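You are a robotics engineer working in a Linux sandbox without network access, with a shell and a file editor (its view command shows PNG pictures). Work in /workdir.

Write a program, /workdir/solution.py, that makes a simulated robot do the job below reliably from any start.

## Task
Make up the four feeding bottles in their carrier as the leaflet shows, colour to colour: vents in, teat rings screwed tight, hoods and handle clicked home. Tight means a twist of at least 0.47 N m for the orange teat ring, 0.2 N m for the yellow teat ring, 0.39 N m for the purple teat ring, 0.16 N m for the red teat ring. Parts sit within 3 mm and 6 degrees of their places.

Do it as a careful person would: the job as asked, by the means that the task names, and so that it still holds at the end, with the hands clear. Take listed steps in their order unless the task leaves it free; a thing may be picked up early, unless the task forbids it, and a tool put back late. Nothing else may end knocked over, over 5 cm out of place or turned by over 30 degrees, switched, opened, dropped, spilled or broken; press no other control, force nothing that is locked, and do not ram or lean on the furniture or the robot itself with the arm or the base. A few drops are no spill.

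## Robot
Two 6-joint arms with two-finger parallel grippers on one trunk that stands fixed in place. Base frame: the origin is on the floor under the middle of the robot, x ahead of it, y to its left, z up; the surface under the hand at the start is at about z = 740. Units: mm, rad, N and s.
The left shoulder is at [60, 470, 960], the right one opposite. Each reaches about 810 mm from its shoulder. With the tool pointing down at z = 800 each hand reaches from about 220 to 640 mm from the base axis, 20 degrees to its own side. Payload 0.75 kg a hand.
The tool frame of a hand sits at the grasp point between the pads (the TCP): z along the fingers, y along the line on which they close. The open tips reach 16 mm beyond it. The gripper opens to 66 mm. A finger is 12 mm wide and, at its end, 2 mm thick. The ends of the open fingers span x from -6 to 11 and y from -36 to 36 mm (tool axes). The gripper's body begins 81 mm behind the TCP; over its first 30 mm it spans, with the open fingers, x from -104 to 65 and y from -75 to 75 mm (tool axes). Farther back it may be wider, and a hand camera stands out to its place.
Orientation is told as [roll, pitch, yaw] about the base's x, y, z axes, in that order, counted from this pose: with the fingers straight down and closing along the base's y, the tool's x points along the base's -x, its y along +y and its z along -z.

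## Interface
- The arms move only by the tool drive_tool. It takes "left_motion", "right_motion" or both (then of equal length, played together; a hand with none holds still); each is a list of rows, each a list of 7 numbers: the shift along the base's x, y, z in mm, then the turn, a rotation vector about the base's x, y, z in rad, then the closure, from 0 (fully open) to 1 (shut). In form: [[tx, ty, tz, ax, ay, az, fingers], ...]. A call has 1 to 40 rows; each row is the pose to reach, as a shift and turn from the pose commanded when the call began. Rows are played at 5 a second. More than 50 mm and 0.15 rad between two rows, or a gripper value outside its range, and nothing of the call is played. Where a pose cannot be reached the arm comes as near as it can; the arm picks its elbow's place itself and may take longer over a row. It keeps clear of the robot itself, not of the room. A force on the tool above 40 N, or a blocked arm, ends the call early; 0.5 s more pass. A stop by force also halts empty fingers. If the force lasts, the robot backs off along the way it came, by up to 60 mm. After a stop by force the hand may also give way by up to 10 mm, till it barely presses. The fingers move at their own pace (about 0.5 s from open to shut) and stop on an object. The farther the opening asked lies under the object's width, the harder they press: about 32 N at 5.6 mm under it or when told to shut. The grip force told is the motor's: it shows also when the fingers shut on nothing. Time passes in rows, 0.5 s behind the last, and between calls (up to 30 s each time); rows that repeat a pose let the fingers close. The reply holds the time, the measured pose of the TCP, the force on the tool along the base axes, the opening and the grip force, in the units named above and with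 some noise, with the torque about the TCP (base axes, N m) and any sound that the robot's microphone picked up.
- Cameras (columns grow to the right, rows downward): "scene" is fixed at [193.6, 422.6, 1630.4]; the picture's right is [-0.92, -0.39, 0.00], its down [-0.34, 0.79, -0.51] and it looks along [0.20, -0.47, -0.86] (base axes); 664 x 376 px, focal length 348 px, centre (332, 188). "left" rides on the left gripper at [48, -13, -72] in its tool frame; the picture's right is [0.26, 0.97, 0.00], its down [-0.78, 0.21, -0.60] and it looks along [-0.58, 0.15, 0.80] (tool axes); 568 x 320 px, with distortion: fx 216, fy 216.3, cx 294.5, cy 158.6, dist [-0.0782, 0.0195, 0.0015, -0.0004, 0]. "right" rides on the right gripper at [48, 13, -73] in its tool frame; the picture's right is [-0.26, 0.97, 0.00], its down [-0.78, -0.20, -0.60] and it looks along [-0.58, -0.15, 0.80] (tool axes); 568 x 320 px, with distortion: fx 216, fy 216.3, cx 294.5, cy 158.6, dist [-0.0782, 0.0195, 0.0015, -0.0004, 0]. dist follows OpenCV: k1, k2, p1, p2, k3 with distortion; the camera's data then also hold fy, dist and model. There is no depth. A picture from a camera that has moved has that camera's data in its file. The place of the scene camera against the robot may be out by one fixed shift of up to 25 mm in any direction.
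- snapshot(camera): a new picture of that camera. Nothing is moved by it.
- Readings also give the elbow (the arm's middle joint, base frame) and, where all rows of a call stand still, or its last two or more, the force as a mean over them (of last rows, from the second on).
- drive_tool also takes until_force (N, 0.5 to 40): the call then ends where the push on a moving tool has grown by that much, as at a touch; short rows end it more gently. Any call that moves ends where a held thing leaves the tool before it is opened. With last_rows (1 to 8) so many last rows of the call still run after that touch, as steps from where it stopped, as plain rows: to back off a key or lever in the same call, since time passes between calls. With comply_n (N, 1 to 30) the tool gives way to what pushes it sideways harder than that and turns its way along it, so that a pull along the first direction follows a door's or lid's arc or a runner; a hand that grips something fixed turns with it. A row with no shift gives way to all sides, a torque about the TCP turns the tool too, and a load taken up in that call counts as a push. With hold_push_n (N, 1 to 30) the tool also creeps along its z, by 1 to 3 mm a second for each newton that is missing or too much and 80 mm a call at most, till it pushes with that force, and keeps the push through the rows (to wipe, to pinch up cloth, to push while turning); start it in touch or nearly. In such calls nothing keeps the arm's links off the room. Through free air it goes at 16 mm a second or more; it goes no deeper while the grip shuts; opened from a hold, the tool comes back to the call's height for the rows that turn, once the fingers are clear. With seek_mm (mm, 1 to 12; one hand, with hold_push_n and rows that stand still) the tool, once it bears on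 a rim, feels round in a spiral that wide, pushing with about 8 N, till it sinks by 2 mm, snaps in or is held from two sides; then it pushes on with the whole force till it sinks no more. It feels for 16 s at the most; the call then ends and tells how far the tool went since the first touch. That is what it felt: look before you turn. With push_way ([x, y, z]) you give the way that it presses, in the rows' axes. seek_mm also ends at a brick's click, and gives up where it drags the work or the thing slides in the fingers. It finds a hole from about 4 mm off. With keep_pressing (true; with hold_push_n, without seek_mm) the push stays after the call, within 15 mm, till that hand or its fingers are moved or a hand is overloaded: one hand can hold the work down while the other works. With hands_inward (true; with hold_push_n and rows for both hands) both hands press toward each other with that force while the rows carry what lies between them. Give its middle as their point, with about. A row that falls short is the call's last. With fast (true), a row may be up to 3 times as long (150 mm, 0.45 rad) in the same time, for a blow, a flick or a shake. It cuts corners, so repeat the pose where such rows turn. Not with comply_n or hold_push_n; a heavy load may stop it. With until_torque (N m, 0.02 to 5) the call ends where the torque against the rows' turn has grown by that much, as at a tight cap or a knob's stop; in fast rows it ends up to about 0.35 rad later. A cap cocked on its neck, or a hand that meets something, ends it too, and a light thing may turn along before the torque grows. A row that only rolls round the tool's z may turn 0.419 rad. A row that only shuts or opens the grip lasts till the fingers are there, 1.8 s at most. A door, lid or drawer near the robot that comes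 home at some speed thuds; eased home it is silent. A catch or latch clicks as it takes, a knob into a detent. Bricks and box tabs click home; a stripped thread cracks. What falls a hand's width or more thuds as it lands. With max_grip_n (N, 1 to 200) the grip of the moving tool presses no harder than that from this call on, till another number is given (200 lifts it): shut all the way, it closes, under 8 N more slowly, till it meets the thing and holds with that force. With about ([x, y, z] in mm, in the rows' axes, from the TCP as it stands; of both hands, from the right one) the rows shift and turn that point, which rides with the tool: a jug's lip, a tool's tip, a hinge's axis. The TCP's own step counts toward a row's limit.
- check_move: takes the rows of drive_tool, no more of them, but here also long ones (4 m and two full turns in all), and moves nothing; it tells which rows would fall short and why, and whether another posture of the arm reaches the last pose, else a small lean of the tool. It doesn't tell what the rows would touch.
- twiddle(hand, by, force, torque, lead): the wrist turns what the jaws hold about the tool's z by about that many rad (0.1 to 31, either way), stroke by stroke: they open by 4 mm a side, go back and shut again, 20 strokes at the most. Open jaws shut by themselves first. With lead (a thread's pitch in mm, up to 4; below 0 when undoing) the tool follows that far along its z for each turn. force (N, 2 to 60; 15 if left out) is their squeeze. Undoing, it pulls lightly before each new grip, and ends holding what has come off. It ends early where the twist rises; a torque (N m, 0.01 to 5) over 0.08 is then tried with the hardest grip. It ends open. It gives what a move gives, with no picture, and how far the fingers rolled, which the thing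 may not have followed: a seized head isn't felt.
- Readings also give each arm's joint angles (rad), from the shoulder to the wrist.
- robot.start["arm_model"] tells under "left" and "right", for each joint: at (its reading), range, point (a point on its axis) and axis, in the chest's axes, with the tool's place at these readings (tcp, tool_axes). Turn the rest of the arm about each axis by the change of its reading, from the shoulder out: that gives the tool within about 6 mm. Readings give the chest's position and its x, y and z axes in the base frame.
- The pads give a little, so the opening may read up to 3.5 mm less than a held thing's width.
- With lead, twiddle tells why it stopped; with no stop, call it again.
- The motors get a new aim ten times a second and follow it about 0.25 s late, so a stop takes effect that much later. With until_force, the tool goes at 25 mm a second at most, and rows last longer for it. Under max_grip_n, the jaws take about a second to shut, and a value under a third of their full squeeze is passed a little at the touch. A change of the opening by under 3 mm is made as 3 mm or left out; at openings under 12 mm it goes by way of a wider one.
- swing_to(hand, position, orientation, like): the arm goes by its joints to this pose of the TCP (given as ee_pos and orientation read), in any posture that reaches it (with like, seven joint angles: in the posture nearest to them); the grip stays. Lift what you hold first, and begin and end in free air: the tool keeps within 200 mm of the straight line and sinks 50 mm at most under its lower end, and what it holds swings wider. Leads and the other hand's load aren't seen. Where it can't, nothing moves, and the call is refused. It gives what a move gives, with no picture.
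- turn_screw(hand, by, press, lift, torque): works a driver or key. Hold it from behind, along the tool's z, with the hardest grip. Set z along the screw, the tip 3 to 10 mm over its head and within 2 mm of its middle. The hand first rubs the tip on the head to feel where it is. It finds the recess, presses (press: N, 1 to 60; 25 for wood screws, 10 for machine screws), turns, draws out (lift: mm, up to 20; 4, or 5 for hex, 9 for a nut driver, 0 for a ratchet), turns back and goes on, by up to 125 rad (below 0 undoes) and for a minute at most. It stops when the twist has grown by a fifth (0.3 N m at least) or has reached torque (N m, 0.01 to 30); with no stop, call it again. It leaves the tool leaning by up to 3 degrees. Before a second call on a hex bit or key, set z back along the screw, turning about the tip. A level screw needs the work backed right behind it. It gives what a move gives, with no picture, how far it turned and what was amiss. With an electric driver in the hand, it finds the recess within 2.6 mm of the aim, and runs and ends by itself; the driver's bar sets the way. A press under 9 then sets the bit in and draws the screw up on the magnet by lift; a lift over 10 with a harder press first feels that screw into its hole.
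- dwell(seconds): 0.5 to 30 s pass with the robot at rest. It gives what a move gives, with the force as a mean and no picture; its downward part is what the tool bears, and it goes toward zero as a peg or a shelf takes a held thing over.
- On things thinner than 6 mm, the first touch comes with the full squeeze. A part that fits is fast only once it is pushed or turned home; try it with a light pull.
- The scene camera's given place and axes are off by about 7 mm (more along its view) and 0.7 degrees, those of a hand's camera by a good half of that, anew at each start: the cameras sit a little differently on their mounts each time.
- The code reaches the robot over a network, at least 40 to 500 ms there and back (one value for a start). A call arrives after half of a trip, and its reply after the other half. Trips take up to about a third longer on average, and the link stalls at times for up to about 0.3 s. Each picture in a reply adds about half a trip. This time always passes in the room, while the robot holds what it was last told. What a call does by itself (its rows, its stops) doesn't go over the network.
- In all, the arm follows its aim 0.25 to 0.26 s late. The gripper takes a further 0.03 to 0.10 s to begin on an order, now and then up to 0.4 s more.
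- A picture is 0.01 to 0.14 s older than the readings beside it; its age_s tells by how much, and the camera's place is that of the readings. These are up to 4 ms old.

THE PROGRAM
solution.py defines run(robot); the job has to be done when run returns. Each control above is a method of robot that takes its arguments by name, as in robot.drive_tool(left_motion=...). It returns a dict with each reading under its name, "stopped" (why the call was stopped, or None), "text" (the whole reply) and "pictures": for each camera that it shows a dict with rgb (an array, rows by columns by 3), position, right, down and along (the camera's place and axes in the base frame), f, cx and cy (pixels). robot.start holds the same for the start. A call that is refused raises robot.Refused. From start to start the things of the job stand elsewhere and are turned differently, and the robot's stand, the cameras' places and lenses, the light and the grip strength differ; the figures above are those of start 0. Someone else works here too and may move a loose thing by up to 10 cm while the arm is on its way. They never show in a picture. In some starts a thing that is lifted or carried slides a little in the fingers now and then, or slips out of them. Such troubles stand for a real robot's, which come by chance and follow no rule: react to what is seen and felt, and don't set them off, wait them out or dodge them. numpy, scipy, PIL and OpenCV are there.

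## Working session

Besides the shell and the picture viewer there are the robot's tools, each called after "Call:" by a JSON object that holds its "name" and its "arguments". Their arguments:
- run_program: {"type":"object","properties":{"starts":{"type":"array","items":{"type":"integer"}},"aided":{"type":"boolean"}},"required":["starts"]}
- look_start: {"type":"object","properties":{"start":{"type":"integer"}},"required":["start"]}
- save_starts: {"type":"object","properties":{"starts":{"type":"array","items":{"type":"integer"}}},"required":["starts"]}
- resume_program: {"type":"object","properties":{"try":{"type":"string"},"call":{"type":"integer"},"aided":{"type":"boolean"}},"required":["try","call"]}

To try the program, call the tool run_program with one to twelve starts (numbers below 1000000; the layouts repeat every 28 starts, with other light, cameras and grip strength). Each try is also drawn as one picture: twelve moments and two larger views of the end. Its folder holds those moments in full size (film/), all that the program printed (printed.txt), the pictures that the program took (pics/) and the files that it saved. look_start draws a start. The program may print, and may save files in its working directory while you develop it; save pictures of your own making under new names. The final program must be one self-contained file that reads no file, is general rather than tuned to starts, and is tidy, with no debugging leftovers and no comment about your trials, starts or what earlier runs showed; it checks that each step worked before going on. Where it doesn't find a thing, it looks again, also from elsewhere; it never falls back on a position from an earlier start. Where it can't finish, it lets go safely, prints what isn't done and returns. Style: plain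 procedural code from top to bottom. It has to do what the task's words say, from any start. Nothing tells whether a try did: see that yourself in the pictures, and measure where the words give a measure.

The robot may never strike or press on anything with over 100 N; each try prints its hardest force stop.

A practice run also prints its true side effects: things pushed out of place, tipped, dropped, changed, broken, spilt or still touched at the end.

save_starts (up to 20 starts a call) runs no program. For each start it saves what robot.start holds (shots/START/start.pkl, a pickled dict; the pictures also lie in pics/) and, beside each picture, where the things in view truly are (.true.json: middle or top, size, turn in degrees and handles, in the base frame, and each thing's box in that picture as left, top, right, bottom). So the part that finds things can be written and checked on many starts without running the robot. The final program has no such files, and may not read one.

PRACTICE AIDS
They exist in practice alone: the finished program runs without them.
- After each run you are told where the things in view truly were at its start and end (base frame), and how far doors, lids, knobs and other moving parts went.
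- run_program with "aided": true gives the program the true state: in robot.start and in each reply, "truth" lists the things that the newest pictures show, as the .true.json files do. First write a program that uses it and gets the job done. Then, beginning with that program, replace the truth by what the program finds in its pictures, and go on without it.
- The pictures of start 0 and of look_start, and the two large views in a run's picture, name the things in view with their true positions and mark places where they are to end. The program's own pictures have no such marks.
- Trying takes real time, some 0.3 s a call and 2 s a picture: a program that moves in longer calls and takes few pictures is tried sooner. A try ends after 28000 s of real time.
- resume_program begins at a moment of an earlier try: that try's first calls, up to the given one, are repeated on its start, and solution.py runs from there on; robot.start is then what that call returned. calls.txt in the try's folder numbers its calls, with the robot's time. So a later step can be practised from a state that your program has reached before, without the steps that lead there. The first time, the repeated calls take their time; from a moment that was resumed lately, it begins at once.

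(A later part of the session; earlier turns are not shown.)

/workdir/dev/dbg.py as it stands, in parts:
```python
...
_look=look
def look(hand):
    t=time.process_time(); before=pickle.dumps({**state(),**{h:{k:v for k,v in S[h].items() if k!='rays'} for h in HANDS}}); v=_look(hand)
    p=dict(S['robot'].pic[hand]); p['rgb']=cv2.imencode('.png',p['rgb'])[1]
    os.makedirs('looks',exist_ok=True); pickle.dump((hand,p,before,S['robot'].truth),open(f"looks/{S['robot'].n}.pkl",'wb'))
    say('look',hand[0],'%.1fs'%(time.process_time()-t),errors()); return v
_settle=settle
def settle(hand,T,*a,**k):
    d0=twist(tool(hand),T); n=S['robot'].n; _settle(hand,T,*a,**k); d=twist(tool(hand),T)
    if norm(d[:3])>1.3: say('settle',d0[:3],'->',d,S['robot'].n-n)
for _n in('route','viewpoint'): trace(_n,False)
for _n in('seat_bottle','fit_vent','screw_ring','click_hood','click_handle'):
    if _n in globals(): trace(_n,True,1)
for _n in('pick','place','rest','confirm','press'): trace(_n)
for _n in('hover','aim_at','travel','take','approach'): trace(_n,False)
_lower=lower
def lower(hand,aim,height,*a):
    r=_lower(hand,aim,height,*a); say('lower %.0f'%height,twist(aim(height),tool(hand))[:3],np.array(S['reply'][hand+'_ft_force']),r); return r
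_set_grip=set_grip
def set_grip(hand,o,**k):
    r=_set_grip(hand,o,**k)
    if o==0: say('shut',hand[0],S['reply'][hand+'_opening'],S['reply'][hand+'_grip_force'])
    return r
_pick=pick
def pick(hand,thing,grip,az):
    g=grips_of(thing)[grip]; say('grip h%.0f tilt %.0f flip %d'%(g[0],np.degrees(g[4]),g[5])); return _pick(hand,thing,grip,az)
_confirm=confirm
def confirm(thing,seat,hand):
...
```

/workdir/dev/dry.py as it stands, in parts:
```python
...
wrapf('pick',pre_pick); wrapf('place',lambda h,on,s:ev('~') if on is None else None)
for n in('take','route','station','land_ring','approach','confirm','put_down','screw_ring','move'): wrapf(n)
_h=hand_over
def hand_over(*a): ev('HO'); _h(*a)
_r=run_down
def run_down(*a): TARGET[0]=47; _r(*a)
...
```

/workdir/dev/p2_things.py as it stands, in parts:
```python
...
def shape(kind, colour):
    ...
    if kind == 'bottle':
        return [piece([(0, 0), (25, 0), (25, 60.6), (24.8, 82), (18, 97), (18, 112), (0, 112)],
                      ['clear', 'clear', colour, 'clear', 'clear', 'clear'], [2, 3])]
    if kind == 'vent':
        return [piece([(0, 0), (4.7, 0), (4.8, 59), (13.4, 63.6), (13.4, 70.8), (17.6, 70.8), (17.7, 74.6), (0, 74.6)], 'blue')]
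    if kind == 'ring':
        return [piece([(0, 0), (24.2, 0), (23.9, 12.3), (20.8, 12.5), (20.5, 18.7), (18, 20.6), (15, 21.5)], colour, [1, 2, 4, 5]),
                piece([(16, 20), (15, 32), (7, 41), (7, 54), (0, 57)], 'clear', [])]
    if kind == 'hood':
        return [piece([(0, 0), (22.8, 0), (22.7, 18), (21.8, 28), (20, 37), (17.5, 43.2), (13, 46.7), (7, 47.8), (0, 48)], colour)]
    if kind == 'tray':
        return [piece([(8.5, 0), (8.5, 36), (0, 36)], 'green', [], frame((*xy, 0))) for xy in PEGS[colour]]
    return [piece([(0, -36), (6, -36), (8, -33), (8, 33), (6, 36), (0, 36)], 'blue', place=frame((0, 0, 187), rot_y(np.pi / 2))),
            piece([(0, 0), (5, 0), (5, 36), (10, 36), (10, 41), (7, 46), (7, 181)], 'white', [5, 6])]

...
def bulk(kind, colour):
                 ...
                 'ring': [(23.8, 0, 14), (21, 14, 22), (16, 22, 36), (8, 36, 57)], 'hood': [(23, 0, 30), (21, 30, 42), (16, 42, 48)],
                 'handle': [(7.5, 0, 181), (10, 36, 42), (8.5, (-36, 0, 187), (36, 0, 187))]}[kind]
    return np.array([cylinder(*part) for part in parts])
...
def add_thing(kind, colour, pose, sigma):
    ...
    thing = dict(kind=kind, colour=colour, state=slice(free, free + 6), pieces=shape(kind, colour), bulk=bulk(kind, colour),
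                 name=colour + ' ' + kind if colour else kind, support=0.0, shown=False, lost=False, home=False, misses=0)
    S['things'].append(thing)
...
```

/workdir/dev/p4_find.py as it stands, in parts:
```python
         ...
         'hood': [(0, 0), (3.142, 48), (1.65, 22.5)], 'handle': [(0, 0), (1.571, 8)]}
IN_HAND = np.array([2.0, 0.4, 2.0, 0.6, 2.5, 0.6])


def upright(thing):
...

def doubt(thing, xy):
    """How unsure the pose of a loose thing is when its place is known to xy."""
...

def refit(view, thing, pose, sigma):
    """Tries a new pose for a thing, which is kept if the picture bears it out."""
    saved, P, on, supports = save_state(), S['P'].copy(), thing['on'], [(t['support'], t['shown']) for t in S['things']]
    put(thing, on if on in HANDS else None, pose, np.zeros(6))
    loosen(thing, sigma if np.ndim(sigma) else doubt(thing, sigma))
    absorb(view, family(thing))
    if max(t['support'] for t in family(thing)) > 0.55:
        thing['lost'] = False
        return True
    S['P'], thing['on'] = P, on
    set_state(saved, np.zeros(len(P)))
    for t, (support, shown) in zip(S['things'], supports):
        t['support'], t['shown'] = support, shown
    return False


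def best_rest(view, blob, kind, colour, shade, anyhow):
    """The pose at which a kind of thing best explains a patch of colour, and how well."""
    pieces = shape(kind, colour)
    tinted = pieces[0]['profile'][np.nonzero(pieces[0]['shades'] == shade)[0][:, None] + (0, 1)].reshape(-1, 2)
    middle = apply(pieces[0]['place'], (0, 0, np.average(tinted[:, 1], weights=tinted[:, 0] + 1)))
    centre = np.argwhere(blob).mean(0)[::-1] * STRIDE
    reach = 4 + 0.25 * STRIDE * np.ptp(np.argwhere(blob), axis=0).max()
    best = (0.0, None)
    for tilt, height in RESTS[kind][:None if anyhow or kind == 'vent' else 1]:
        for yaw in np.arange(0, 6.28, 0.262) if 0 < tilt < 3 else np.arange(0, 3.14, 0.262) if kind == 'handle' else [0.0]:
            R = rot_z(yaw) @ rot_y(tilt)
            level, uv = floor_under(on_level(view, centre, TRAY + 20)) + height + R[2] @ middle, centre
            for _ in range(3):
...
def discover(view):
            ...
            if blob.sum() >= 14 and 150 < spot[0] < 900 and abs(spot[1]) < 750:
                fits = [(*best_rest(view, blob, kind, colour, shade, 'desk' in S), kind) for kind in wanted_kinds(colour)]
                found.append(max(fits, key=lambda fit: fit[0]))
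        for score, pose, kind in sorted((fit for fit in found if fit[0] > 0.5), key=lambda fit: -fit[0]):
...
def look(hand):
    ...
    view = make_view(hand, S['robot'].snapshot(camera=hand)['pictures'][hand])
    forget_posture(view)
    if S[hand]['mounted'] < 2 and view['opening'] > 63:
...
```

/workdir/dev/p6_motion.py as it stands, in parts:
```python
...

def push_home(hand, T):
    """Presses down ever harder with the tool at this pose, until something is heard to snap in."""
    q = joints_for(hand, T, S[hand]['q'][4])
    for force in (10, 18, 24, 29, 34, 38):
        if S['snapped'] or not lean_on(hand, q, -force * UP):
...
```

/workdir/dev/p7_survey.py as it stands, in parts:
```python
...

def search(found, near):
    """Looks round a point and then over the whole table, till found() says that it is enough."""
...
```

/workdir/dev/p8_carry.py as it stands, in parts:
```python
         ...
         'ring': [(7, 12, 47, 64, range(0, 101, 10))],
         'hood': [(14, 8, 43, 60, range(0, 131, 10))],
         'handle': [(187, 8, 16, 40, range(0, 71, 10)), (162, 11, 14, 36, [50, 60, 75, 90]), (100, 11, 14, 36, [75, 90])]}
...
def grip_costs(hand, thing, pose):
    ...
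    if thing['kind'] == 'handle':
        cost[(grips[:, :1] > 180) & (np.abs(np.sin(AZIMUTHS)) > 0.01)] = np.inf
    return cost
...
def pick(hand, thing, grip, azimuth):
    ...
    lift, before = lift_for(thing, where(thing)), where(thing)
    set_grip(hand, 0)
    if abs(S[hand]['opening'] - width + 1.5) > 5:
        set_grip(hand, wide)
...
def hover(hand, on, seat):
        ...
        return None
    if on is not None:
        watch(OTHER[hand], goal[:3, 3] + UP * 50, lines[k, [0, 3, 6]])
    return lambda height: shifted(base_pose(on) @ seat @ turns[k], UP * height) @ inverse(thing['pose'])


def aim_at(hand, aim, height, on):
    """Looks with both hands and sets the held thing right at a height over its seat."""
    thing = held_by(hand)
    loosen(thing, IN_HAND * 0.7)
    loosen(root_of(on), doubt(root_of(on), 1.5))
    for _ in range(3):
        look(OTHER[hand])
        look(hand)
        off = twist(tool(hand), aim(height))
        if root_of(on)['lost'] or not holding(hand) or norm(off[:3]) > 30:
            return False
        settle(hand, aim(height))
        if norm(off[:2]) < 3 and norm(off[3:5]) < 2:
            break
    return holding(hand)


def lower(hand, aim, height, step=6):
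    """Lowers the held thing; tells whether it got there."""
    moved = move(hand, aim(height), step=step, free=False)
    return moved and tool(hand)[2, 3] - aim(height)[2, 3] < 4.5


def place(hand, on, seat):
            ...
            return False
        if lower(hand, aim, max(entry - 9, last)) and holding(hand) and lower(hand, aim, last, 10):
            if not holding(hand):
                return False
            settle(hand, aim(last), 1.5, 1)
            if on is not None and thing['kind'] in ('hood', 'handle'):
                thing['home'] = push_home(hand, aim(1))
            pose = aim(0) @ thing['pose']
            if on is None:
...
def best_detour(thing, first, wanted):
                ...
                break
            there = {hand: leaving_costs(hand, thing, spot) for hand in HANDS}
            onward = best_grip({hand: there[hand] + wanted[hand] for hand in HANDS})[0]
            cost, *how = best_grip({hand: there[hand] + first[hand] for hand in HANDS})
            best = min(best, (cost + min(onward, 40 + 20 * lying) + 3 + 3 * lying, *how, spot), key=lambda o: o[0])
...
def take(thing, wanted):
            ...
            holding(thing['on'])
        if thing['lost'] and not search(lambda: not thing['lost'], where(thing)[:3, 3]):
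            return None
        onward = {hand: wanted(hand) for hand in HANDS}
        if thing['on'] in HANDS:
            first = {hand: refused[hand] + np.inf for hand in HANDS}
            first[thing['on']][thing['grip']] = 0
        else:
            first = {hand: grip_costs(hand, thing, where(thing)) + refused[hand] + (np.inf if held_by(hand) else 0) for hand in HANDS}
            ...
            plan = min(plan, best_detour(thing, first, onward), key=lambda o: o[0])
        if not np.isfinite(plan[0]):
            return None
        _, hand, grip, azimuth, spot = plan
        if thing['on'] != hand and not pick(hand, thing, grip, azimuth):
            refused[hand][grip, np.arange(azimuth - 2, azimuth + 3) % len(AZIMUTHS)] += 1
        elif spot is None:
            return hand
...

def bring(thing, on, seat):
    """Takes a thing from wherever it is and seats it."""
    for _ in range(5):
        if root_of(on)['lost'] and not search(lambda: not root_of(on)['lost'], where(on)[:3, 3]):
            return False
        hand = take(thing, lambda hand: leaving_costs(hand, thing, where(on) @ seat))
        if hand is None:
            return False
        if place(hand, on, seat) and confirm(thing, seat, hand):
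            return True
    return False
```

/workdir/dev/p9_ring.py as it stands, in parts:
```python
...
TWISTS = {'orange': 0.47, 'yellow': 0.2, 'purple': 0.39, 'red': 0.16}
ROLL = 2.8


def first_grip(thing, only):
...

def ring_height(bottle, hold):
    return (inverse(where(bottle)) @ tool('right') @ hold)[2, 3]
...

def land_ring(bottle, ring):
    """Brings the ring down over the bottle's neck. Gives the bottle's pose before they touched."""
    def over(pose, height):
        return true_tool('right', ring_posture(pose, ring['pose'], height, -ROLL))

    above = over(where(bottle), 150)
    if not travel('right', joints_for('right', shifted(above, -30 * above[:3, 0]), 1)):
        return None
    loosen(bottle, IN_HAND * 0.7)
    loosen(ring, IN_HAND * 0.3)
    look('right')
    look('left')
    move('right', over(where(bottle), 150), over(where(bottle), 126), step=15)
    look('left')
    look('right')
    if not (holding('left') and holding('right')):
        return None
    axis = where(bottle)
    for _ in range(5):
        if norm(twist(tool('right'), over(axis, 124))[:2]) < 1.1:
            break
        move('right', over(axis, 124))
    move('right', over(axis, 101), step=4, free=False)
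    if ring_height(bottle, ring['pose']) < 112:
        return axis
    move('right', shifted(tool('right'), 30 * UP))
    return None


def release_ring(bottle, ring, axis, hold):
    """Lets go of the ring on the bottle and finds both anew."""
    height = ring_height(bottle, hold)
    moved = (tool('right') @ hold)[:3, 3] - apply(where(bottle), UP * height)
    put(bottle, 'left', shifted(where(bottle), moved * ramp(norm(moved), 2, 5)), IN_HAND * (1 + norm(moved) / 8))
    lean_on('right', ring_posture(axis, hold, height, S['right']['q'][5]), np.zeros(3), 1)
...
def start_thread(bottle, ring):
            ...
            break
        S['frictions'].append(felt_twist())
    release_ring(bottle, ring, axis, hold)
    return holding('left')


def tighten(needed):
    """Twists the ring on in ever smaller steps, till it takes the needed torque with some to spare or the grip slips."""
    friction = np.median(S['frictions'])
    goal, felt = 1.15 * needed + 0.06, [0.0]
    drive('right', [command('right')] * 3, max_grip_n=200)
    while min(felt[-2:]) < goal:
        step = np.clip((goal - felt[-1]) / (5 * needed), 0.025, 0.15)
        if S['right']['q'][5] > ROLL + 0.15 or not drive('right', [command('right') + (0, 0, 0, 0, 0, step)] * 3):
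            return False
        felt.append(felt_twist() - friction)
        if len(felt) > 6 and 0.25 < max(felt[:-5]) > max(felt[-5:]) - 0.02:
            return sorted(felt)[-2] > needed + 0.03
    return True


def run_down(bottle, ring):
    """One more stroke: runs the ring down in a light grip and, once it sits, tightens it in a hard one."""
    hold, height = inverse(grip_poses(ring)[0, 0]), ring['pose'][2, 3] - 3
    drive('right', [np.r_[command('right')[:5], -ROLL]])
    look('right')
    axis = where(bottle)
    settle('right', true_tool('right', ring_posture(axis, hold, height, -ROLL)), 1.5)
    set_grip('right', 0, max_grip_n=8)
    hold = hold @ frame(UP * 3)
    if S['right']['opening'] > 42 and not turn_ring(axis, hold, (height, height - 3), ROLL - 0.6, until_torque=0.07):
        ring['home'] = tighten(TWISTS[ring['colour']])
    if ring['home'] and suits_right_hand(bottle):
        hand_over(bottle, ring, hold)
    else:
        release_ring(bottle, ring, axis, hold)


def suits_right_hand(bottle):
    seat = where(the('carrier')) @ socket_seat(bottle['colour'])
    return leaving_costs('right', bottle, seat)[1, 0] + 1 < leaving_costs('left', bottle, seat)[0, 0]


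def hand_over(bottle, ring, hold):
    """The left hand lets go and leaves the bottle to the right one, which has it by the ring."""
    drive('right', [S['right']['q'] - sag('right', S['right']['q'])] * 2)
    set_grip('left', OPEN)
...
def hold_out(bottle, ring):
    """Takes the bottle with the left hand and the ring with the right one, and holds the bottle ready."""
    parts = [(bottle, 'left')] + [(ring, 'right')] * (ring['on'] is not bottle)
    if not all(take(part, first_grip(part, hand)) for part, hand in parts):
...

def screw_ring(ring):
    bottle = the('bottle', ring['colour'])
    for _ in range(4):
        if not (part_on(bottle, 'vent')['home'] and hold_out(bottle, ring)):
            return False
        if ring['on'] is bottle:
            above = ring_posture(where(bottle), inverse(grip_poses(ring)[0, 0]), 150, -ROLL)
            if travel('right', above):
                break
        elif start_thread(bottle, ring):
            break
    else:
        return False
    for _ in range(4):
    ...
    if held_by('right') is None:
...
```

```bash
cd /workdir/dev; cat > /tmp/e1.py <<'EOF'
from ed import *
# shapes
sub('p2',"(25, 60.6), (24.8, 82), (18, 97)","(25, 60.5), (24.6, 82.2), (18, 97)")
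sub('p2',"[(0, 0), (4.7, 0), (4.8, 59), (13.4, 63.6), (13.4, 70.8), (17.6, 70.8), (17.7, 74.6), (0, 74.6)]","[(0, 0), (4.6, 0), (4.65, 58.5), (13.45, 63.6), (13.5, 70.6), (17.45, 70.6), (17.7, 74.5), (0, 74.5)]")
sub('p2',"[(0, 0), (24.2, 0), (23.9, 12.3), (20.8, 12.5), (20.5, 18.7), (18, 20.6), (15, 21.5)]","[(0, 0), (24.15, 0), (23.8, 12.2), (20.8, 12.4), (20.6, 18.4), (19.9, 19.2), (15, 21.5)]")
sub('p2',"[(0, 0), (22.8, 0), (22.7, 18), (21.8, 28), (20, 37), (17.5, 43.2), (13, 46.7), (7, 47.8), (0, 48)]","[(0, 0), (22.95, 0), (22.8, 20), (22.4, 25.6), (19.6, 38.4), (17.7, 42.7), (14.2, 46), (7.8, 47.7), (0, 48.1)]")
sub('p2',"place=frame((0, 0, 187), rot_y(np.pi / 2))","place=frame((0, 0, 187), swing(UP, (0, 1, 0)))")
sub('p2',"(10, 41), (7, 46), (7, 181)]","(10, 41), (7.2, 46), (7.2, 180)]")
sub('p2',"(8.5, (-36, 0, 187), (36, 0, 187))","(8.5, (0, -36, 187), (0, 36, 187))")
sub('p8',"np.abs(np.sin(AZIMUTHS)) > 0.01","np.abs(np.cos(AZIMUTHS)) > 0.01")
sub('p9_z',"HANDLE_SEAT = frame((0, 0, 8))","HANDLE_SEAT = frame((0, 0, 8), rot_z(np.pi / 2))")
sub('p2',"support=0.0, shown=False, lost=False, home=False, misses=0)","support=0.0, shown=False, lost=False, home=False, misses=0,\n                 turned=0.0, resisted=False)")
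# posture
fn('p3','forget_posture','''
def forget_posture(hand):
    """What was learnt about the arm's error near its last posture fades as the arm moves."""
    arm = S[hand]
    kept = 0.0 if arm['looked'] is None else 0.97 * np.exp(-norm(arm['q'] - arm['looked']) / 0.6)
    local = slice(ARM_STATE[hand].start + 18, ARM_STATE[hand].stop)
    arm['error'][18:] *= kept
    S['P'][local, :] *= kept
    S['P'][:, local] *= kept
    S['P'][local, local] += np.diag(ARM_SIGMA[18:] ** 2) * (1 - kept ** 2)
    arm['looked'] = arm['q']
''')
fn('p4','refit','''
def refit(view, thing, pose, sigma):
    """Tries a new pose for a thing, which is kept if the picture bears it out."""
    saved, P, on, supports = save_state(), S['P'].copy(), thing['on'], [(t['support'], t['shown']) for t in S['things']]
    put(thing, on if on in HANDS else None, pose, np.zeros(6))
    loosen(thing, sigma if np.ndim(sigma) else doubt(thing, sigma))
    absorb(view, family(thing))
    if max(t['support'] for t in family(thing)) > (0.7 if on in HANDS else 0.55):
        thing['lost'] = False
        return True
    S['P'], thing['on'] = P, on
    set_state(saved, np.zeros(len(P)))
    for t, (support, shown) in zip(S['things'], supports):
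        t['support'], t['shown'] = support, shown
    return False


def lay_down(thing):
    """Takes into account that a lying thing touches the table or a tray."""
    T = where(thing)
    balls = lining(thing, T)
    heights = balls[:, 2] - balls[:, 3] - floor_under(balls[:, :3])
    lowest = heights.argmin()
    J = (lever(balls[lowest, :3] - T[:3, 3]) @ thing_jacobian(thing))[2]
    gain = S['P'] @ J / (J @ S['P'] @ J + 2.5 ** 2 + max(heights[lowest], 0) ** 2)
    set_state(save_state(), -gain * heights[lowest])
    S['P'] -= np.outer(gain, J @ S['P'])
''')
sub('p4',"""                fits = [(*best_rest(view, blob, kind, colour, shade, 'desk' in S), kind) for kind in wanted_kinds(colour)]
""","""                sight = spot - camera(view)[:3, 3]
                close = norm(sight) < 520 and unit(sight)[2] < -0.42
                fits = [(*best_rest(view, blob, kind, colour, shade, close and ('desk' in S or kind == 'vent')), kind)
                        for kind in wanted_kinds(colour)]
""")
sub('p4',"RESTS[kind][:None if anyhow or kind == 'vent' else 1]","RESTS[kind][:None if anyhow else 1]")
fn('p4','look','''
def look(hand):
    """Takes a picture with a hand's camera and brings all that it shows up to date."""
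    view = make_view(hand, S['robot'].snapshot(camera=hand)['pictures'][hand])
    for arm in HANDS:
        forget_posture(arm)
    if S[hand]['mounted'] < 2 and view['opening'] > 63:
        S[hand]['mounted'] += calibrate_mount(view)
    for thing in S['things']:
        if thing['on'] is None or thing['on'] in HANDS:
            loosen(thing, 0.03 * doubt(thing, 5) if thing['on'] is None else 0.15 * IN_HAND)
    absorb(view, S['things'])
    for thing in S['things'][:]:
        support = max(t['support'] for t in family(thing))
        if support > 0.5:
            thing['lost'] = False
        elif thing['shown'] and support < 0.3 and thing['on'] is None:
            thing['lost'] = not (refit(view, thing, where(thing), 5.0) or refit(view, thing, where(thing), 35.0))
        elif thing['shown'] and support < 0.3 and thing['on'] in HANDS:
            any(refit(view, thing, where(thing), sigma) for sigma in (2 * IN_HAND, SLID))
    discover(view)
    for thing in S['things']:
        if lying(thing) and thing['support'] > 0.5:
            lay_down(thing)
    return view
''')
sub('p4',"IN_HAND = np.array([2.0, 0.4, 2.0, 0.6, 2.5, 0.6])\n","IN_HAND = np.array([2.0, 0.4, 2.0, 0.6, 2.5, 0.6])\nSLID = np.array([12.0, 1.0, 12.0, 1.2, 9.0, 1.2])\n")
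sub('p4',"def doubt(thing, xy):","def lying(thing):\n    return thing['on'] is None and not upright(thing)\n\n\ndef doubt(thing, xy):")
sub('p7',"def search(found, near):",'''def inspect(thing):
    """Looks at a loose thing from close by and from two sides; it counts as lost if it doesn't look as it should."""
    supports = []
    for turn in (0.8, -0.8, 0.0):
        point = apply(where(thing), UP * thing['bulk'][-1, 2] / 2)
        hand = nearer_hand(point)
        if held_by(hand):
            hand = OTHER[hand]
        loosen(thing, doubt(thing, 4))
        if view_from(hand, point, 240, turn, 0.4):
            supports.append(thing['support'])
        if len(supports) > 1 and supports[-1] > 0.6:
            return
    thing['lost'] |= max(supports, default=1) < 0.55


def search(found, near):''')
EOF
python3 /tmp/e1.py 2>&1 | tail -3 || true; PYTHONPATH=/workdir/dev python3 /tmp/e1.py; grep -n "lying" p8_carry.py | head -20
```

```text
  File "/tmp/e1.py", line 1, in <module>
    from ed import *
ModuleNotFoundError: No module named 'ed'
51:def spots_for(thing, lying):
53:    tilt, height = next(rest for rest in RESTS[thing['kind']] if (0 < rest[0] < 3) == lying)
54:    if not lying and thing['kind'] in ('vent', 'handle'):
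58:    if not lying:
62:    for point, yaw in product(points, np.arange(0, 6.28, 0.785 if lying else 7)):
230:    for lying in (False, True):
231:        for spot in spots_for(thing, lying):
232:            if best[0] < (12 if lying else 6):
237:            best = min(best, (cost + min(onward, 40 + 20 * lying) + 3 + 3 * lying, *how, spot), key=lambda o: o[0])
297:    for lying in (False, True):
298:        for spot in spots_for(thing, lying) if holding(hand) else []:
```

```bash
cd /workdir/dev; cat > /tmp/e2.py <<'EOF'
from ed import *
sub('p4',"def lying(thing):","def lies(thing):")
sub('p4',"if lying(thing) and","if lies(thing) and")
fn('p8','watch','''
def watch(hand, point, lines, turn=None):
    """Takes an empty hand to where its camera sees a point, clear of the other arm's postures."""
    Y = apply(inverse(true_camera(hand, S[hand]['q'])), point)
    in_view = norm(Y) < 480 and abs(Y[0]) < 0.5 * Y[2] and -0.55 < Y[1] / Y[2] < -0.27
    if not (held_by(hand) or in_view and turn is None):
        travel(hand, viewpoint(hand, point, 370, heading(outward(hand, point) + (turn or 0)) * 0.81 - UP * 0.58, lines))
''')
sub('p8',"""    if on is not None:
        watch(OTHER[hand], goal[:3, 3] + UP * 50, lines[k, [0, 3, 6]])
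""","")
fn('p8','aim_at','''
def aim_at(hand, aim, height, on):
    """Looks with both hands and sets the held thing right at a height over its seat."""
    thing = held_by(hand)
    lines = joints_for(hand, np.array([aim(0), backed(aim(0), BACK), aim(height + 5)]), S[hand]['q'][4])
    point, turns = (aim(height + 13) @ thing['pose'])[:3, 3], [0.6, -0.6]
    watch(OTHER[hand], point, lines)
    loosen(thing, IN_HAND * 0.7)
    loosen(root_of(on), doubt(root_of(on), 1.5))
    for _ in range(3):
        look(hand)
        look(OTHER[hand])
        while thing['support'] < 0.4 and turns and holding(hand) and not held_by(OTHER[hand]):
            watch(OTHER[hand], point, lines, turns.pop())
            look(OTHER[hand])
        off = twist(tool(hand), aim(height))
        if root_of(on)['lost'] or not holding(hand) or norm(off[:3]) > 30:
            return False
        settle(hand, aim(height))
        if norm(off[:2]) < 3 and norm(off[3:5]) < 2:
            break
    return holding(hand)
''')
fn('p8','lower','''
def lower(hand, aim, height, step=6, short=4.5):
    """Lowers the held thing; tells whether it got there."""
    moved = move(hand, aim(height), step=step, free=False)
    return moved and tool(hand)[2, 3] - aim(height)[2, 3] < short and holding(hand)
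''')
sub('p8',"""        if lower(hand, aim, max(entry - 9, last)) and holding(hand) and lower(hand, aim, last, 10):
            if not holding(hand):
                return False
""","""        if lower(hand, aim, max(entry - 9, last)) and lower(hand, aim, last, 10, 9 if on and thing['kind'] in ('vent', 'hood') else 4.5):
""")
sub('p8',"""                thing['home'] = push_home(hand, aim(1))
""","""                set_grip(hand, 0, max_grip_n=200)
                thing['home'] = push_home(hand, aim(1), (10, 18, 24, 28))
""")
sub('p8',"""    set_grip(hand, 0)
    if abs""","""    set_grip(hand, 0, max_grip_n=12 if thing['kind'] == 'hood' else 200)
    if abs""")
sub('p8',"'hood': [(14, 8, 43, 60,","'hood': [(14, 8, 44.5, 60,")
sub('p6',"def push_home(hand, T):","def push_home(hand, T, forces):")
sub('p6',"for force in (10, 18, 24, 29, 34, 38):","for force in forces:")
sub('p9_z',"push_home(hand, where(thing) @ tools[k])","push_home(hand, where(thing) @ tools[k], (10, 18, 24, 29, 33, 36))")
sub('p8',"""        if thing['lost'] and not search(lambda: not thing['lost'], where(thing)[:3, 3]):
            return None
""","""        if thing['lost'] and not search(lambda: not thing['lost'], where(thing)[:3, 3]):
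            return None
        if thing['on'] is None and (unsure or lies(thing)):
            inspect(thing)
            if thing['lost']:
                continue
""")
sub('p8',"""        if not np.isfinite(plan[0]):
            return None
        _, hand""","""        if not np.isfinite(plan[0]):
            if unsure or thing['on'] is not None:
                return None
            unsure = True
            continue
        _, hand""")
sub('p8',"""for hand in HANDS}
    for _ in range(8):""","""for hand in HANDS}
    unsure = False
    for _ in range(8):""")
fn('p8','bring','''
def bring(thing, on, seat):
    """Takes a thing from wherever it is and seats it; where that fails twice, it is gripped anew."""
    for attempt in range(5):
        if root_of(on)['lost'] and not search(lambda: not root_of(on)['lost'], where(on)[:3, 3]):
            return False
        hand = take(thing, lambda hand: leaving_costs(hand, thing, where(on) @ seat))
        if hand is None:
            return False
        if place(hand, on, seat) and confirm(thing, seat, hand):
            return True
        if attempt % 2 and holding(hand):
            put_down(hand)
    return False
''')
# rings
fn('p9_ring','land_ring','''
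def land_ring(bottle, ring):
    """Brings the ring down over the bottle's neck. Gives the bottle's pose before they touched."""
    def over(pose, height):
        return true_tool('right', ring_posture(pose, ring['pose'], height, -ROLL))

    above = over(where(bottle), 150)
    if not travel('right', joints_for('right', shifted(above, -30 * above[:3, 0]), 1)):
        return None
    loosen(bottle, IN_HAND * 0.7)
    loosen(ring, IN_HAND * 0.3)
    look('right')
    look('left')
    move('right', over(where(bottle), 150), over(where(bottle), 126), step=15)
    for aside, direction in ((0, 0), (0, 0), (1.8, 0), (1.8, 2.1), (1.8, 4.2)):
        look('left')
        look('right')
        if not (holding('left') and holding('right')) or leans(bottle):
            break
        axis = shifted(where(bottle), aside * heading(direction))
        for _ in range(5):
            if norm(twist(tool('right'), over(axis, 124))[:2]) < 1.1:
                break
            move('right', over(axis, 124))
        move('right', over(axis, 109), step=4, free=False)
        if ring_height(bottle, ring['pose']) < 114:
            move('right', over(axis, 101), step=4, free=False)
            if ring_height(bottle, ring['pose']) < 110:
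                return axis
        move('right', over(axis, 128), step=8)
        loosen(bottle, IN_HAND * 0.7)
    move('right', shifted(tool('right'), 20 * UP))
    return None
''')
sub('p9_ring',"def ring_height(bottle, hold):",'''def leans(bottle):
    """Whether the bottle has tipped toward the left hand so far that the right one would graze it."""
    return bottle['on'] == 'left' and bottle['pose'][2, 2] < -0.11


def ring_height(bottle, hold):''')
sub('p9_ring',"""        S['frictions'].append(felt_twist())
""","""        S['frictions'].append(felt_twist())
    ring['turned'] = S['right']['q'][5] + ROLL
""")
fn('p9_ring','tighten','''
def tighten(needed):
    """Twists the ring on in ever smaller steps, till it takes the needed torque with some to spare, slips, or runs free."""
    friction = np.median(S['frictions'])
    goal, felt = 1.15 * needed + 0.06, [0.0]
    drive('right', [command('right')] * 3, max_grip_n=200)
    while min(felt[-2:]) < goal:
        step = np.clip((goal - felt[-1]) / (5 * needed), 0.025, 0.15)
        if S['right']['q'][5] > ROLL + 0.15 or not drive('right', [command('right') + (0, 0, 0, 0, 0, step)] * 3):
            return False
        felt.append(felt_twist() - friction)
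        if len(felt) > 3 and max(felt[-3:]) < 0.07:
            return False
        if len(felt) > 6 and 0.25 < max(felt[:-5]) > max(felt[-5:]) - 0.02:
            return sorted(felt[-5:])[-2] > needed + 0.03
    return True
''')
fn('p9_ring','run_down','''
def run_down(bottle, ring):
    """One more stroke: runs the ring down in a light grip and, once it sits, tightens it in a hard one.

    A ring that resists elsewhere than at the end of its thread has to do so again in another grip."""
    hold, height = inverse(grip_poses(ring)[0, 0]), ring['pose'][2, 3] - 3
    start, end = -1.2 if ring['resisted'] else -ROLL, ROLL - 0.6
    drive('right', [np.r_[command('right')[:5], start]])
    look('right')
    axis = where(bottle)
    settle('right', true_tool('right', ring_posture(axis, hold, height, start)), 1.5)
    hold, resists = hold @ frame(UP * 3), False
    while not resists and S['right']['q'][5] < end - 0.2 and set_grip('right', 0, max_grip_n=8) and S['right']['opening'] > 42:
        heights = height - 0.6 * (np.array([S['right']['q'][5], end]) - start)
        if turn_ring(axis, hold, heights, end, until_torque=0.07) or 'torque' not in str(S['reply']['stopped']):
            break
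        resists = tighten(TWISTS[ring['colour']])
    ring['turned'] += S['right']['q'][5] - start
    ring['home'] = resists and (ring['resisted'] or abs(ring['turned'] - THREAD) < 0.9)
    ring['resisted'] = resists
    if ring['home'] and suits_right_hand(bottle):
        hand_over(bottle, ring, hold)
    else:
        release_ring(bottle, ring, axis, hold)
''')
sub('p9_ring',"ROLL = 2.8\n","ROLL = 2.8\nTHREAD = 9.5\n")
sub('p9_ring',"""    parts = [(bottle, 'left')] +""","""    if leans(bottle):
        put_down('left')
    parts = [(bottle, 'left')] +""")
fn('p9_ring','screw_ring','''
def screw_ring(ring):
    bottle = the('bottle', ring['colour'])
    for _ in range(4):
        if not (part_on(bottle, 'vent')['home'] and hold_out(bottle, ring)):
            return False
        if ring['on'] is bottle:
            if not travel('right', ring_posture(where(bottle), inverse(grip_poses(ring)[0, 0]), 150, -ROLL)):
                continue
        elif not start_thread(bottle, ring):
            continue
        for _ in range(4):
            if holding('left') and not ring['home'] and not leans(bottle):
                run_down(bottle, ring)
        if held_by('right') is None:
            move('right', backed(tool('right'), 75))
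            rest('right')
        if ring['home']:
            return True
    return False
''')
EOF
PYTHONPATH=/workdir/dev python3 /tmp/e2.py; grep -h "torque grew" ../runs/026_start0/log.txt | head -2; grep -n "stopped" dry.py | head; cat dry.py | head -70
```

```text
[512 711]   !! drive stopped in row 29 (right hand): the torque grew by the amount asked; the commanded pose is now the measured one
[644 925]   !! drive stopped in row 29 (right hand): the torque grew by the amount asked; the commanded pose is now the measured one
6:    st=pickle.load(open(f'/workdir/shots/{s}/start.pkl','rb')); begin(types.SimpleNamespace(start=st)); S['reply']['stopped']=None
# kinematic dry run of the whole job on true layouts: python3 dry.py [-v] starts...
exec(open('/workdir/dev/dv.py').read())
V='-v' in sys.argv; N={}; EV=[]; CUR=[0]
def cnt(k,n=1): N[k]=N.get(k,0)+n
def layout(s):
    st=pickle.load(open(f'/workdir/shots/{s}/start.pkl','rb')); begin(types.SimpleNamespace(start=st)); S['reply']['stopped']=None
    for t in json.load(open(f'/workdir/shots/{s}/pics/000_scene.true.json'))['things']:
        n=t['name']; c=n.split()[0]; p=np.array(t['centre']); yaw=np.radians(t['yaw'])
        k='carrier' if 'carrier' in n else 'bottle' if 'banded' in n else 'ring' if 'ring' in n else 'hood' if 'hood' in n else 'vent' if 'vent' in n else None
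        if k is None: continue
        if t['tilt']>10: R=rot_z(yaw-np.pi/2)@rot_y(np.radians(t['tilt'])); T=frame(p-37*R[:,2],R)
        else: T=frame((*p[:2],TABLE if k=='carrier' else TRAY),rot_z(yaw))
        add_thing(k,c if c in COLOURS else None,T,np.zeros(6))
    for c in COLOURS:
        if not the('hood',c): o=things('hood')[0]['colour']; add_thing('hood',c,shifted(where(the('ring',c)),where(the('hood',o))[:3,3]-where(the('ring',o))[:3,3]),np.zeros(6))
    trays=[where(add_tray('left',('bottle',))),where(add_tray('right',('ring','hood')))]
    add_thing('handle',None,trays[1]@frame((82,0,0),rot_z(np.pi/2)),np.zeros(6))
    across=trays[0][:3,3]-trays[1][:3,3]
    S['desk']=frame((*where(the('carrier'))[:2,3],TRAY),rot_z(np.arctan2(-across[0],across[1])+0.05))
def look(hand):
    cnt('look'); cnt('t',.3)
    for t in S['things']: t['support']=1.; t['shown']=True
def drive(hand,aims,**o):
    cnt('call'); cnt('t',1+.2*len(paced(hand,aims))); S[hand]['q']=aims[-1]+sag(hand,aims[-1]); S[hand]['lag']=np.zeros(6); fingers(hand); return not(o.get('until_torque')==.07)
def follow(hand,path,free=True,**o):
    r=drive(hand,[q-sag(hand,q) for q in path+path[-1:]],**o); S[hand]['q']=np.array(path[-1]) if r else np.array(path[len(path)//2]); return r
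def swing_wrist(hand,q): cnt('swing'); cnt('t',3); S[hand]['q']=q; return True
def fingers(hand):
    o=OPEN*(1-S[hand]['closure']); P=tool(hand)[:3,3]
    if held_by(hand): o=max(o,held_by(hand)['width']-1.5)
    elif o==0 and TARGET[0]: o=TARGET[0]-1.5
    S[hand]['opening']=o
TARGET=[47]
def lean_on(hand,q,f,rows=3): cnt('t',1.7); cnt('call'); S[hand]['q']=q; S['snapped']|=bool(f[2]<-20); return True
def felt_twist(): return .12
def tighten(n): cnt('t',10); return True
def wrapf(name,pre=None):
    f=globals()[name]
    def g(*a,**k):
        if pre: pre(*a)
        r=f(*a,**k)
        if r is False or r is None: cnt('F'+name); ev('!'+name+'('+','.join(x['name'] if isinstance(x,dict) else x for x in a if isinstance(x,(dict,str)))+')')
        return r
    globals()[name]=g
class Stop(Exception): pass
def ev(s):
    EV.append(s)
    if sum(e[0]=='!' for e in EV)>5 or N.get('pick',0)>33: raise Stop()
    if s[0]=='!' and sum(e[0]=='!' for e in EV)==1: pickle.dump({k:v for k,v in S.items() if k!='robot'},open('/tmp/dry_%d.pkl'%CUR[0],'wb'))
    if V: print(s,flush=True)
def tag(t): return (t['colour'] or '')[:1]+t['kind'][:2].title()
def pre_pick(hand,t,g,a):
    G=grips_of(t)[g]; TARGET[0]=G[2]; cnt('pick'); c=grip_costs(hand,t,where(t))[g,a]; ev('%s:%s%d/%d%s%s'%(tag(t),hand[0],G[0],round(np.degrees(G[4])),'f'*int(G[5]),'<%.0f>'%c if c>5 else ''))
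wrapf('pick',pre_pick); wrapf('place',lambda h,on,s:ev('~') if on is None else None)
for n in('take','route','station','land_ring','approach','confirm','put_down','screw_ring','move'): wrapf(n)
_h=hand_over
def hand_over(*a): ev('HO'); _h(*a)
_r=run_down
def run_down(*a): TARGET[0]=47; _r(*a)
if __name__=='__main__':
  for s in [int(a) for a in sys.argv[1:] if a[0]!='-']:
    N.clear(); EV.clear(); t0=time.time(); layout(s); CUR[0]=s
    try: work(); [rest(h) for h in HANDS]
    except Stop: pass
    print('==',s,'OK' if not open_steps() else 'OPEN %d'%len(open_steps()),{k:round(v) for k,v in N.items()},'cpu %.0f'%(time.time()-t0)); print('   ',' '.join(EV)[:900],flush=True)
```

```bash
cd /workdir/dev; cat > /tmp/e3.py <<'EOF'
from ed import *
sub('p9_ring',"""    while not resists and S['right']['q'][5] < end - 0.2 and set_grip('right', 0, max_grip_n=8) and S['right']['opening'] > 42:
        heights = height - 0.6 * (np.array([S['right']['q'][5], end]) - start)
        if turn_ring(axis, hold, heights, end, until_torque=0.07) or 'torque' not in str(S['reply']['stopped']):
            break
        resists = tighten(TWISTS[ring['colour']])
""","""    for _ in range(4):
        set_grip('right', 0, max_grip_n=8)
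        heights = height - 0.6 * (np.array([S['right']['q'][5], end]) - start)
        if S['right']['opening'] < 42 or turn_ring(axis, hold, heights, end, until_torque=0.07) or not holding('left'):
            break
        resists = tighten(TWISTS[ring['colour']])
        if resists or S['right']['q'][5] > end - 0.2:
            break
""")
EOF
PYTHONPATH=/workdir/dev python3 /tmp/e3.py
sed -i 's/trays\[1\]@frame((82,0,0),rot_z(np.pi\/2))/trays[1]@frame((82,0,0))/; s/def tighten(n): cnt(.t.,10); return True/def tighten(n): cnt("t",10); S["right"]["q"]=np.r_[S["right"]["q"][:5],1.0]; return True/' dry.py; cat dv.py | head -30; ./dryall.sh 22 3 16 25 7 9
```

```text
# dev helpers: load the parts into this namespace
import os
os.environ['OMP_NUM_THREADS']='1';os.environ['OPENBLAS_NUM_THREADS']='1'
import glob,pickle,json,time,sys,types
for _f in sorted(glob.glob('/workdir/dev/p[0-9]_*.py')): exec(compile(open(_f).read(),_f,'exec'))
from mont import mont
cv2.setNumThreads(1)
np.set_printoptions(precision=2,suppress=True,linewidth=190)
def fake(start): return types.SimpleNamespace(start=start)
def overlay(view,s=1.15,some=None,hid=False):
    im=cv2.resize((np.clip(view['image'],0,1)[...,::-1]**.8*255).astype(np.uint8),None,fx=s,fy=s,interpolation=cv2.INTER_CUBIC)
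    if hid:
        cs,_=cv2.findContours(cv2.resize(view['hidden'],im.shape[1::-1]).round().astype(np.uint8),cv2.RETR_LIST,cv2.CHAIN_APPROX_NONE); cv2.drawContours(im,cs,-1,(255,0,255),1)
    for thing,points,normal,inner in expected_edges(view,some or S['things']):
        uv=pixels(view,apply(where(thing),points)); f,good,free=find_edges(view,uv,normal,inner,2); r=((uv-f)*normal).sum(1)
        for a,e,g in zip(uv,r,good): cv2.circle(im,tuple(np.int32(((a+.5)*s-.5)*16)),11,(0,0,255) if not g else (0,255,0) if abs(e)<.7 else (255,255,255) if e>0 else (0,0,0),-1,cv2.LINE_AA,4)
    return im

def run_dir(r): return glob.glob(f'/workdir/runs/{r}*')[0] if '_' not in r else '/workdir/runs/'+r.replace('_','_start').replace('startstart','start')
def load_look(r,n):
    hand,p,before,truth=pickle.load(open(f'{run_dir(r)}/looks/{n}.pkl','rb')); p['rgb']=cv2.imdecode(p['rgb'],1)
    S.clear(); S.update(pickle.loads(before)); S['robot']=types.SimpleNamespace(snapshot=lambda camera:dict(pictures={camera:p}),truth=truth,n=n,t=0); return hand,p
def load_ck(r,n):
    d,n=pickle.load(open(glob.glob(f'{run_dir(r)}/ck_{n}_*.pkl')[0],'rb')); S.clear(); S.update(d); S['robot']=types.SimpleNamespace(n=n,t=0,truth=None)
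def relook(r,n,s=1.12,hid=False):
    hand,p=load_look(r,n); v=look(hand); im=overlay(v,s,hid=hid); cv2.putText(im,f'{n} {hand}',(4,14),0,.45,(255,255,255)); return v,im
def sheet(ims,cols=2,name='a'):
    h=max(i.shape[0] for i in ims); w=max(i.shape[1] for i in ims); ims=[np.pad(i,((0,h-i.shape[0]),(0,w-i.shape[1]),(0,0))) for i in ims]
    ims+= [ims[0]*0]*(-len(ims)%cols); cv2.imwrite(f'/workdir/v/{name}.png',np.vstack([np.hstack(ims[k:k+cols]) for k in range(0,len(ims),cols)]))
== 22 OK {pick: 27, call: 412, t: 1053, look: 203, swing: 12} cpu 74
   Ve:l73/40f Ve:l73/20 Ve:l73/80 Ve:l73/100 LONG SHORT rBo:l74/88<8> rRi:r7/0 SHORT oHo:r14/0 ~ oHo:l14/20 pHo:r14/10 ~ pHo:l14/0 yHo:r14/0 ~ yHo:l14/30 rHo:r14/50 Ha:r100/90 ~ Ha:l162/60f<26>
== 3 OK {pick: 25, call: 379, t: 998, look: 191, swing: 10} cpu 59
   Ve:l73/30 Ve:l73/20 Ve:l73/80 Ve:l73/70 LONG LONG SHORT SHORT pHo:r14/40f rHo:r14/20f oHo:r14/10 yHo:r14/0 Ha:r187/40f
== 16 OK {pick: 27, call: 410, t: 1060, look: 207, swing: 10} cpu 78
   Ve:r73/40 Ve:l73/90 Ve:l28/80<10> ~ Ve:l73/80 Ve:l28/80 ~ Ve:l73/80 pBo:r106/20 ~ SHORT ~ pBo:r106/20 oBo:r106/10 ~ SHORT ~ oBo:r106/10 SHORT SHORT rHo:r14/30f pHo:r14/20f yHo:r14/10f oHo:r14/0 Ha:r187/30f
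== 25 OK {pick: 25, call: 378, t: 1006, look: 193, swing: 8} cpu 68
   Ve:l73/40 Ve:l73/80<7> Ve:l73/70<8> Ve:l73/40<15> LONG LONG SHORT SHORT oHo:r14/30f yHo:r14/20f pHo:r14/10f rHo:r14/0 Ha:r187/30
== 7 OK {pick: 25, call: 378, t: 984, look: 191, swing: 10} cpu 53
   Ve:l73/40 Ve:l73/20 Ve:l73/20 Ve:l73/70 LONG LONG SHORT SHORT oHo:r14/50 pHo:r14/40f yHo:r14/40f rHo:r14/20f Ha:r187/50
== 9 OK {pick: 25, call: 383, t: 983, look: 193, swing: 8} cpu 67
   Ve:l73/50 Ve:l73/50 Ve:r73/40 Ve:l73/80f rBo:r106/30 ~ SHORT ~ rBo:r106/30 pBo:r106/10 ~ SHORT<12> ~ pBo:r106/10 SHORT SHORT yHo:r14/40f rHo:r14/30f oHo:r14/20 pHo:r14/10 Ha:r187/30
```

```bash
cd /workdir/dev; cat > t47.py <<'EOF'
exec(open('/workdir/dev/dry.py').read().split("if __name__")[0])
for s in range(28):
    layout(s)
    car=the('carrier'); h=the('handle')
    for c in COLOURS:
        b=the('bottle',c); put(b,car,where(car)@socket_seat(c),np.zeros(6))
        r=the('ring',c); put(r,b,where(b)@RING_SEAT,np.zeros(6))
        put(the('hood',c),r,where(r)@HOOD_SEAT,np.zeros(6))
    for v in things('vent'): drop_thing(v)
    out=[]
    for hand in HANDS:
        a=grip_costs(hand,h,where(h)); b=leaving_costs(hand,h,where(car)@HANDLE_SEAT); c=a+b; g,az=np.unravel_index(c.argmin(),c.shape)
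        out.append('%s pick %.1f leave %.1f both %.1f (%d/%d)'%(hand[0],a.min(),b.min(),c.min(),grips_of(h)[g,0],np.degrees(grips_of(h)[g,4])))
    print(s,where(car)[:2,3].round(),round(np.degrees(np.arctan2(where(car)[1,0],where(car)[0,0]))),where(h)[:2,3].round(),*out)
EOF
python3 t47.py
```

```text
0 [510. -38.] 93 [ 522. -332.] l pick inf leave 1.4 both inf (187/0) r pick 0.3 leave 1.1 both 2.1 (187/40)
1 [499. -36.] -90 [ 506. -336.] l pick inf leave 1.4 both inf (187/0) r pick 0.3 leave 0.9 both 1.9 (187/40)
2 [344. 133.] -98 [ 438. -178.] l pick 2.0 leave 0.2 both 10.4 (162/59) r pick 0.2 leave 0.9 both 1.9 (187/40)
3 [412.  12.] 173 [ 532. -323.] l pick inf leave 0.7 both inf (187/0) r pick 0.3 leave 1.1 both 2.1 (187/40)
4 [506. -37.] -1 [ 611. -325.] l pick inf leave 1.6 both inf (187/0) r pick 1.3 leave 0.9 both 3.6 (187/40)
5 [528.  64.] -89 [ 569. -291.] l pick inf leave 0.9 both inf (187/0) r pick 0.5 leave 2.5 both 4.3 (187/70)
6 [472.   4.] -81 [ 562. -338.] l pick inf leave 0.9 both inf (187/0) r pick 0.4 leave 1.1 both 2.3 (187/50)
7 [467.  45.] -88 [ 520. -320.] l pick inf leave 0.7 both inf (187/0) r pick 0.2 leave 1.1 both 2.4 (187/50)
8 [436.  49.] -96 [ 514. -286.] l pick inf leave 0.5 both inf (187/0) r pick 0.3 leave 0.9 both 1.9 (187/40)
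9 [499. -39.] 17 [ 514. -376.] l pick inf leave 5.0 both inf (187/0) r pick 0.3 leave 0.7 both 1.5 (187/29)
10 [443. 131.] -177 [ 525. -217.] l pick inf leave 0.2 both inf (187/0) r pick 0.4 leave 5.3 both 9.3 (162/59)
11 [445. -52.] 91 [ 505. -355.] l pick inf leave 1.1 both inf (187/0) r pick 0.3 leave 0.5 both 1.2 (187/20)
12 [492. -45.] 1 [ 539. -330.] l pick inf leave 1.9 both inf (187/0) r pick 0.3 leave 0.8 both 1.7 (187/29)
13 [480. -20.] -3 [ 572. -332.] l pick inf leave 1.1 both inf (187/0) r pick 0.4 leave 0.9 both 1.9 (187/40)
14 [480. 118.] -178 [ 463. -183.] l pick 3.0 leave 0.4 both 58.0 (162/59) r pick 0.2 leave 6.3 both 10.3 (162/59)
15 [369.  29.] -4 [ 518. -273.] l pick inf leave 0.4 both inf (187/0) r pick 0.3 leave 1.0 both 2.0 (187/40)
16 [440. -38.] 107 [ 504. -344.] l pick inf leave 0.8 both inf (187/0) r pick 0.3 leave 0.7 both 1.6 (187/29)
17 [545.  37.] 94 [ 579. -269.] l pick inf leave 1.1 both inf (187/0) r pick 0.7 leave 3.1 both 4.7 (187/70)
18 [503. -26.] 84 [ 476. -367.] l pick inf leave 1.5 both inf (187/0) r pick 0.3 leave 0.9 both 1.9 (187/40)
19 [445.  48.] -109 [ 511. -278.] l pick inf leave 0.7 both inf (187/0) r pick 0.3 leave 0.8 both 1.8 (187/40)
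20 [476. -19.] -99 [ 529. -318.] l pick inf leave 1.2 both inf (187/0) r pick 0.3 leave 0.7 both 1.5 (187/29)
21 [366.  47.] 95 [ 449. -274.] l pick inf leave 0.4 both inf (187/0) r pick 0.2 leave 0.7 both 1.4 (187/29)
22 [537. 122.] -89 [ 532. -187.] l pick inf leave 0.8 both inf (187/0) r pick 0.6 leave 29.6 both 58.1 (162/59)
23 [477. -50.] -11 [ 551. -356.] l pick inf leave 1.3 both inf (187/0) r pick 0.3 leave 0.9 both 1.9 (187/29)
24 [357. 116.] 170 [ 460. -198.] l pick 4.6 leave 0.2 both inf (187/0) r pick 0.3 leave 5.5 both 9.5 (162/59)
25 [428. -18.] -82 [ 488. -336.] l pick inf leave 0.7 both inf (187/0) r pick 0.3 leave 0.7 both 1.5 (187/29)
26 [417.   9.] -89 [ 465. -315.] l pick inf leave 0.6 both inf (187/0) r pick 0.3 leave 0.7 both 1.5 (187/29)
27 [545.  19.] -94 [ 569. -328.] l pick inf leave 1.6 both inf (187/0) r pick 0.4 leave 1.6 both 3.1 (187/59)
```

```bash
cd /workdir/dev; cat > t48.py <<'EOF'
exec(open('/workdir/dev/dry.py').read().split("if __name__")[0])
GRIPS['handle']=[(187, 8, 16, 40, range(0, 91, 10)), (166, 11, 14, 32, [60,70,80,90]),(158, 11, 14, 32, [45,55,65,75]), (148, 11, 14, 32, [35,45,55]), (100, 11, 14, 36, [75, 90])]
for s in (10,14,22,24,5,17):
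    layout(s)
    car=the('carrier'); h=the('handle')
    for c in COLOURS:
        b=the('bottle',c); put(b,car,where(car)@socket_seat(c),np.zeros(6))
        r=the('ring',c); put(r,b,where(b)@RING_SEAT,np.zeros(6))
        put(the('hood',c),r,where(r)@HOOD_SEAT,np.zeros(6))
    for v in things('vent'): drop_thing(v)
    G=grips_of(h); nm=lambda g:'%d/%d%s'%(G[g,0],round(np.degrees(G[g,4])),'f'*int(G[g,5]))
    a=grip_costs('right',h,where(h)); W={k:leaving_costs(k,h,where(car)@HANDLE_SEAT) for k in HANDS}; c=(a+W['right']).min(1)
    print(s,'direct',[(nm(g),round(c[g],1)) for g in np.argsort(c)[:4]])
    print('   left leave',[(nm(g),round(W['left'][g].min(),1)) for g in np.argsort(W['left'].min(1)) if G[g,0]<180][:9])
    if s==22:
      for spot in spots_for(h,True):
        t={k:leaving_costs(k,h,spot) for k in HANDS}; c1=(a+t['right']).min(1); c2=(t['left']+W['left']).min(1)
        if np.isfinite(c1.min()+c2.min()): print('    ',spot[:2,3].round(),spot[:2,2].round(1),nm(c1.argmin()),round(c1.min(),1),nm(c2.argmin()),round(c2.min(),1))
EOF
python3 t48.py
```

```text
10 direct [('158/55f', np.float64(9.3)), ('166/70', np.float64(12.4)), ('158/55', np.float64(13.8)), ('166/60f', np.float64(14.9))]
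   left leave [('148/35', np.float64(1.4)), ('158/45f', np.float64(1.7)), ('158/45', np.float64(1.8)), ('166/60f', np.float64(2.0)), ('166/60', np.float64(2.2)), ('148/35f', np.float64(2.3)), ('158/55', np.float64(2.7)), ('148/45', np.float64(4.5)), ('166/70', np.float64(4.6))]
14 direct [('158/55f', np.float64(11.5)), ('166/70', np.float64(13.3)), ('166/60f', np.float64(16.0)), ('158/65', np.float64(22.8))]
   left leave [('148/35', np.float64(1.4)), ('158/45', np.float64(1.7)), ('158/45f', np.float64(1.7)), ('166/60f', np.float64(2.1)), ('166/60', np.float64(2.2)), ('148/35f', np.float64(2.3)), ('158/55', np.float64(2.7)), ('148/45', np.float64(4.4)), ('166/70', np.float64(4.6))]
22 direct [('166/70', np.float64(31.9)), ('166/70f', np.float64(36.6)), ('158/65', np.float64(48.3)), ('187/0', np.float64(inf))]
   left leave [('148/35', np.float64(1.4)), ('158/45', np.float64(1.7)), ('158/45f', np.float64(1.7)), ('166/60f', np.float64(2.0)), ('166/60', np.float64(2.1)), ('148/35f', np.float64(2.3)), ('158/55', np.float64(2.6)), ('148/45', np.float64(4.4)), ('166/70', np.float64(4.7))]
     [ 431. -266.] [0. 1.] 100/90 5.3 158/45f 23.3
24 direct [('158/55f', np.float64(8.9)), ('166/70', np.float64(12.9)), ('158/55', np.float64(13.2)), ('148/45', np.float64(13.7))]
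   left leave [('148/35', np.float64(1.4)), ('158/45f', np.float64(1.8)), ('158/45', np.float64(1.8)), ('166/60f', np.float64(2.1)), ('166/60', np.float64(2.2)), ('148/35f', np.float64(2.3)), ('158/55', np.float64(2.8)), ('148/45', np.float64(4.5)), ('166/70', np.float64(4.6))]
5 direct [('187/80', np.float64(4.1)), ('187/70', np.float64(4.3)), ('187/70f', np.float64(4.6)), ('166/60f', np.float64(5.6))]
   left leave [('148/35', np.float64(1.4)), ('158/45', np.float64(1.7)), ('158/45f', np.float64(1.7)), ('166/60f', np.float64(2.0)), ('166/60', np.float64(2.1)), ('148/35f', np.float64(2.3)), ('158/55', np.float64(2.6)), ('148/45', np.float64(4.4)), ('166/70', np.float64(4.7))]
17 direct [('187/80', np.float64(4.6)), ('187/70f', np.float64(4.7)), ('187/70', np.float64(4.8)), ('187/90', np.float64(6.4))]
   left leave [('158/45', np.float64(1.7)), ('158/45f', np.float64(1.7)), ('166/60f', np.float64(2.0)), ('166/60', np.float64(2.0)), ('158/55', np.float64(2.6)), ('148/35', np.float64(2.6)), ('148/35f', np.float64(3.3)), ('148/45', np.float64(4.3)), ('166/70', np.float64(4.7))]
```

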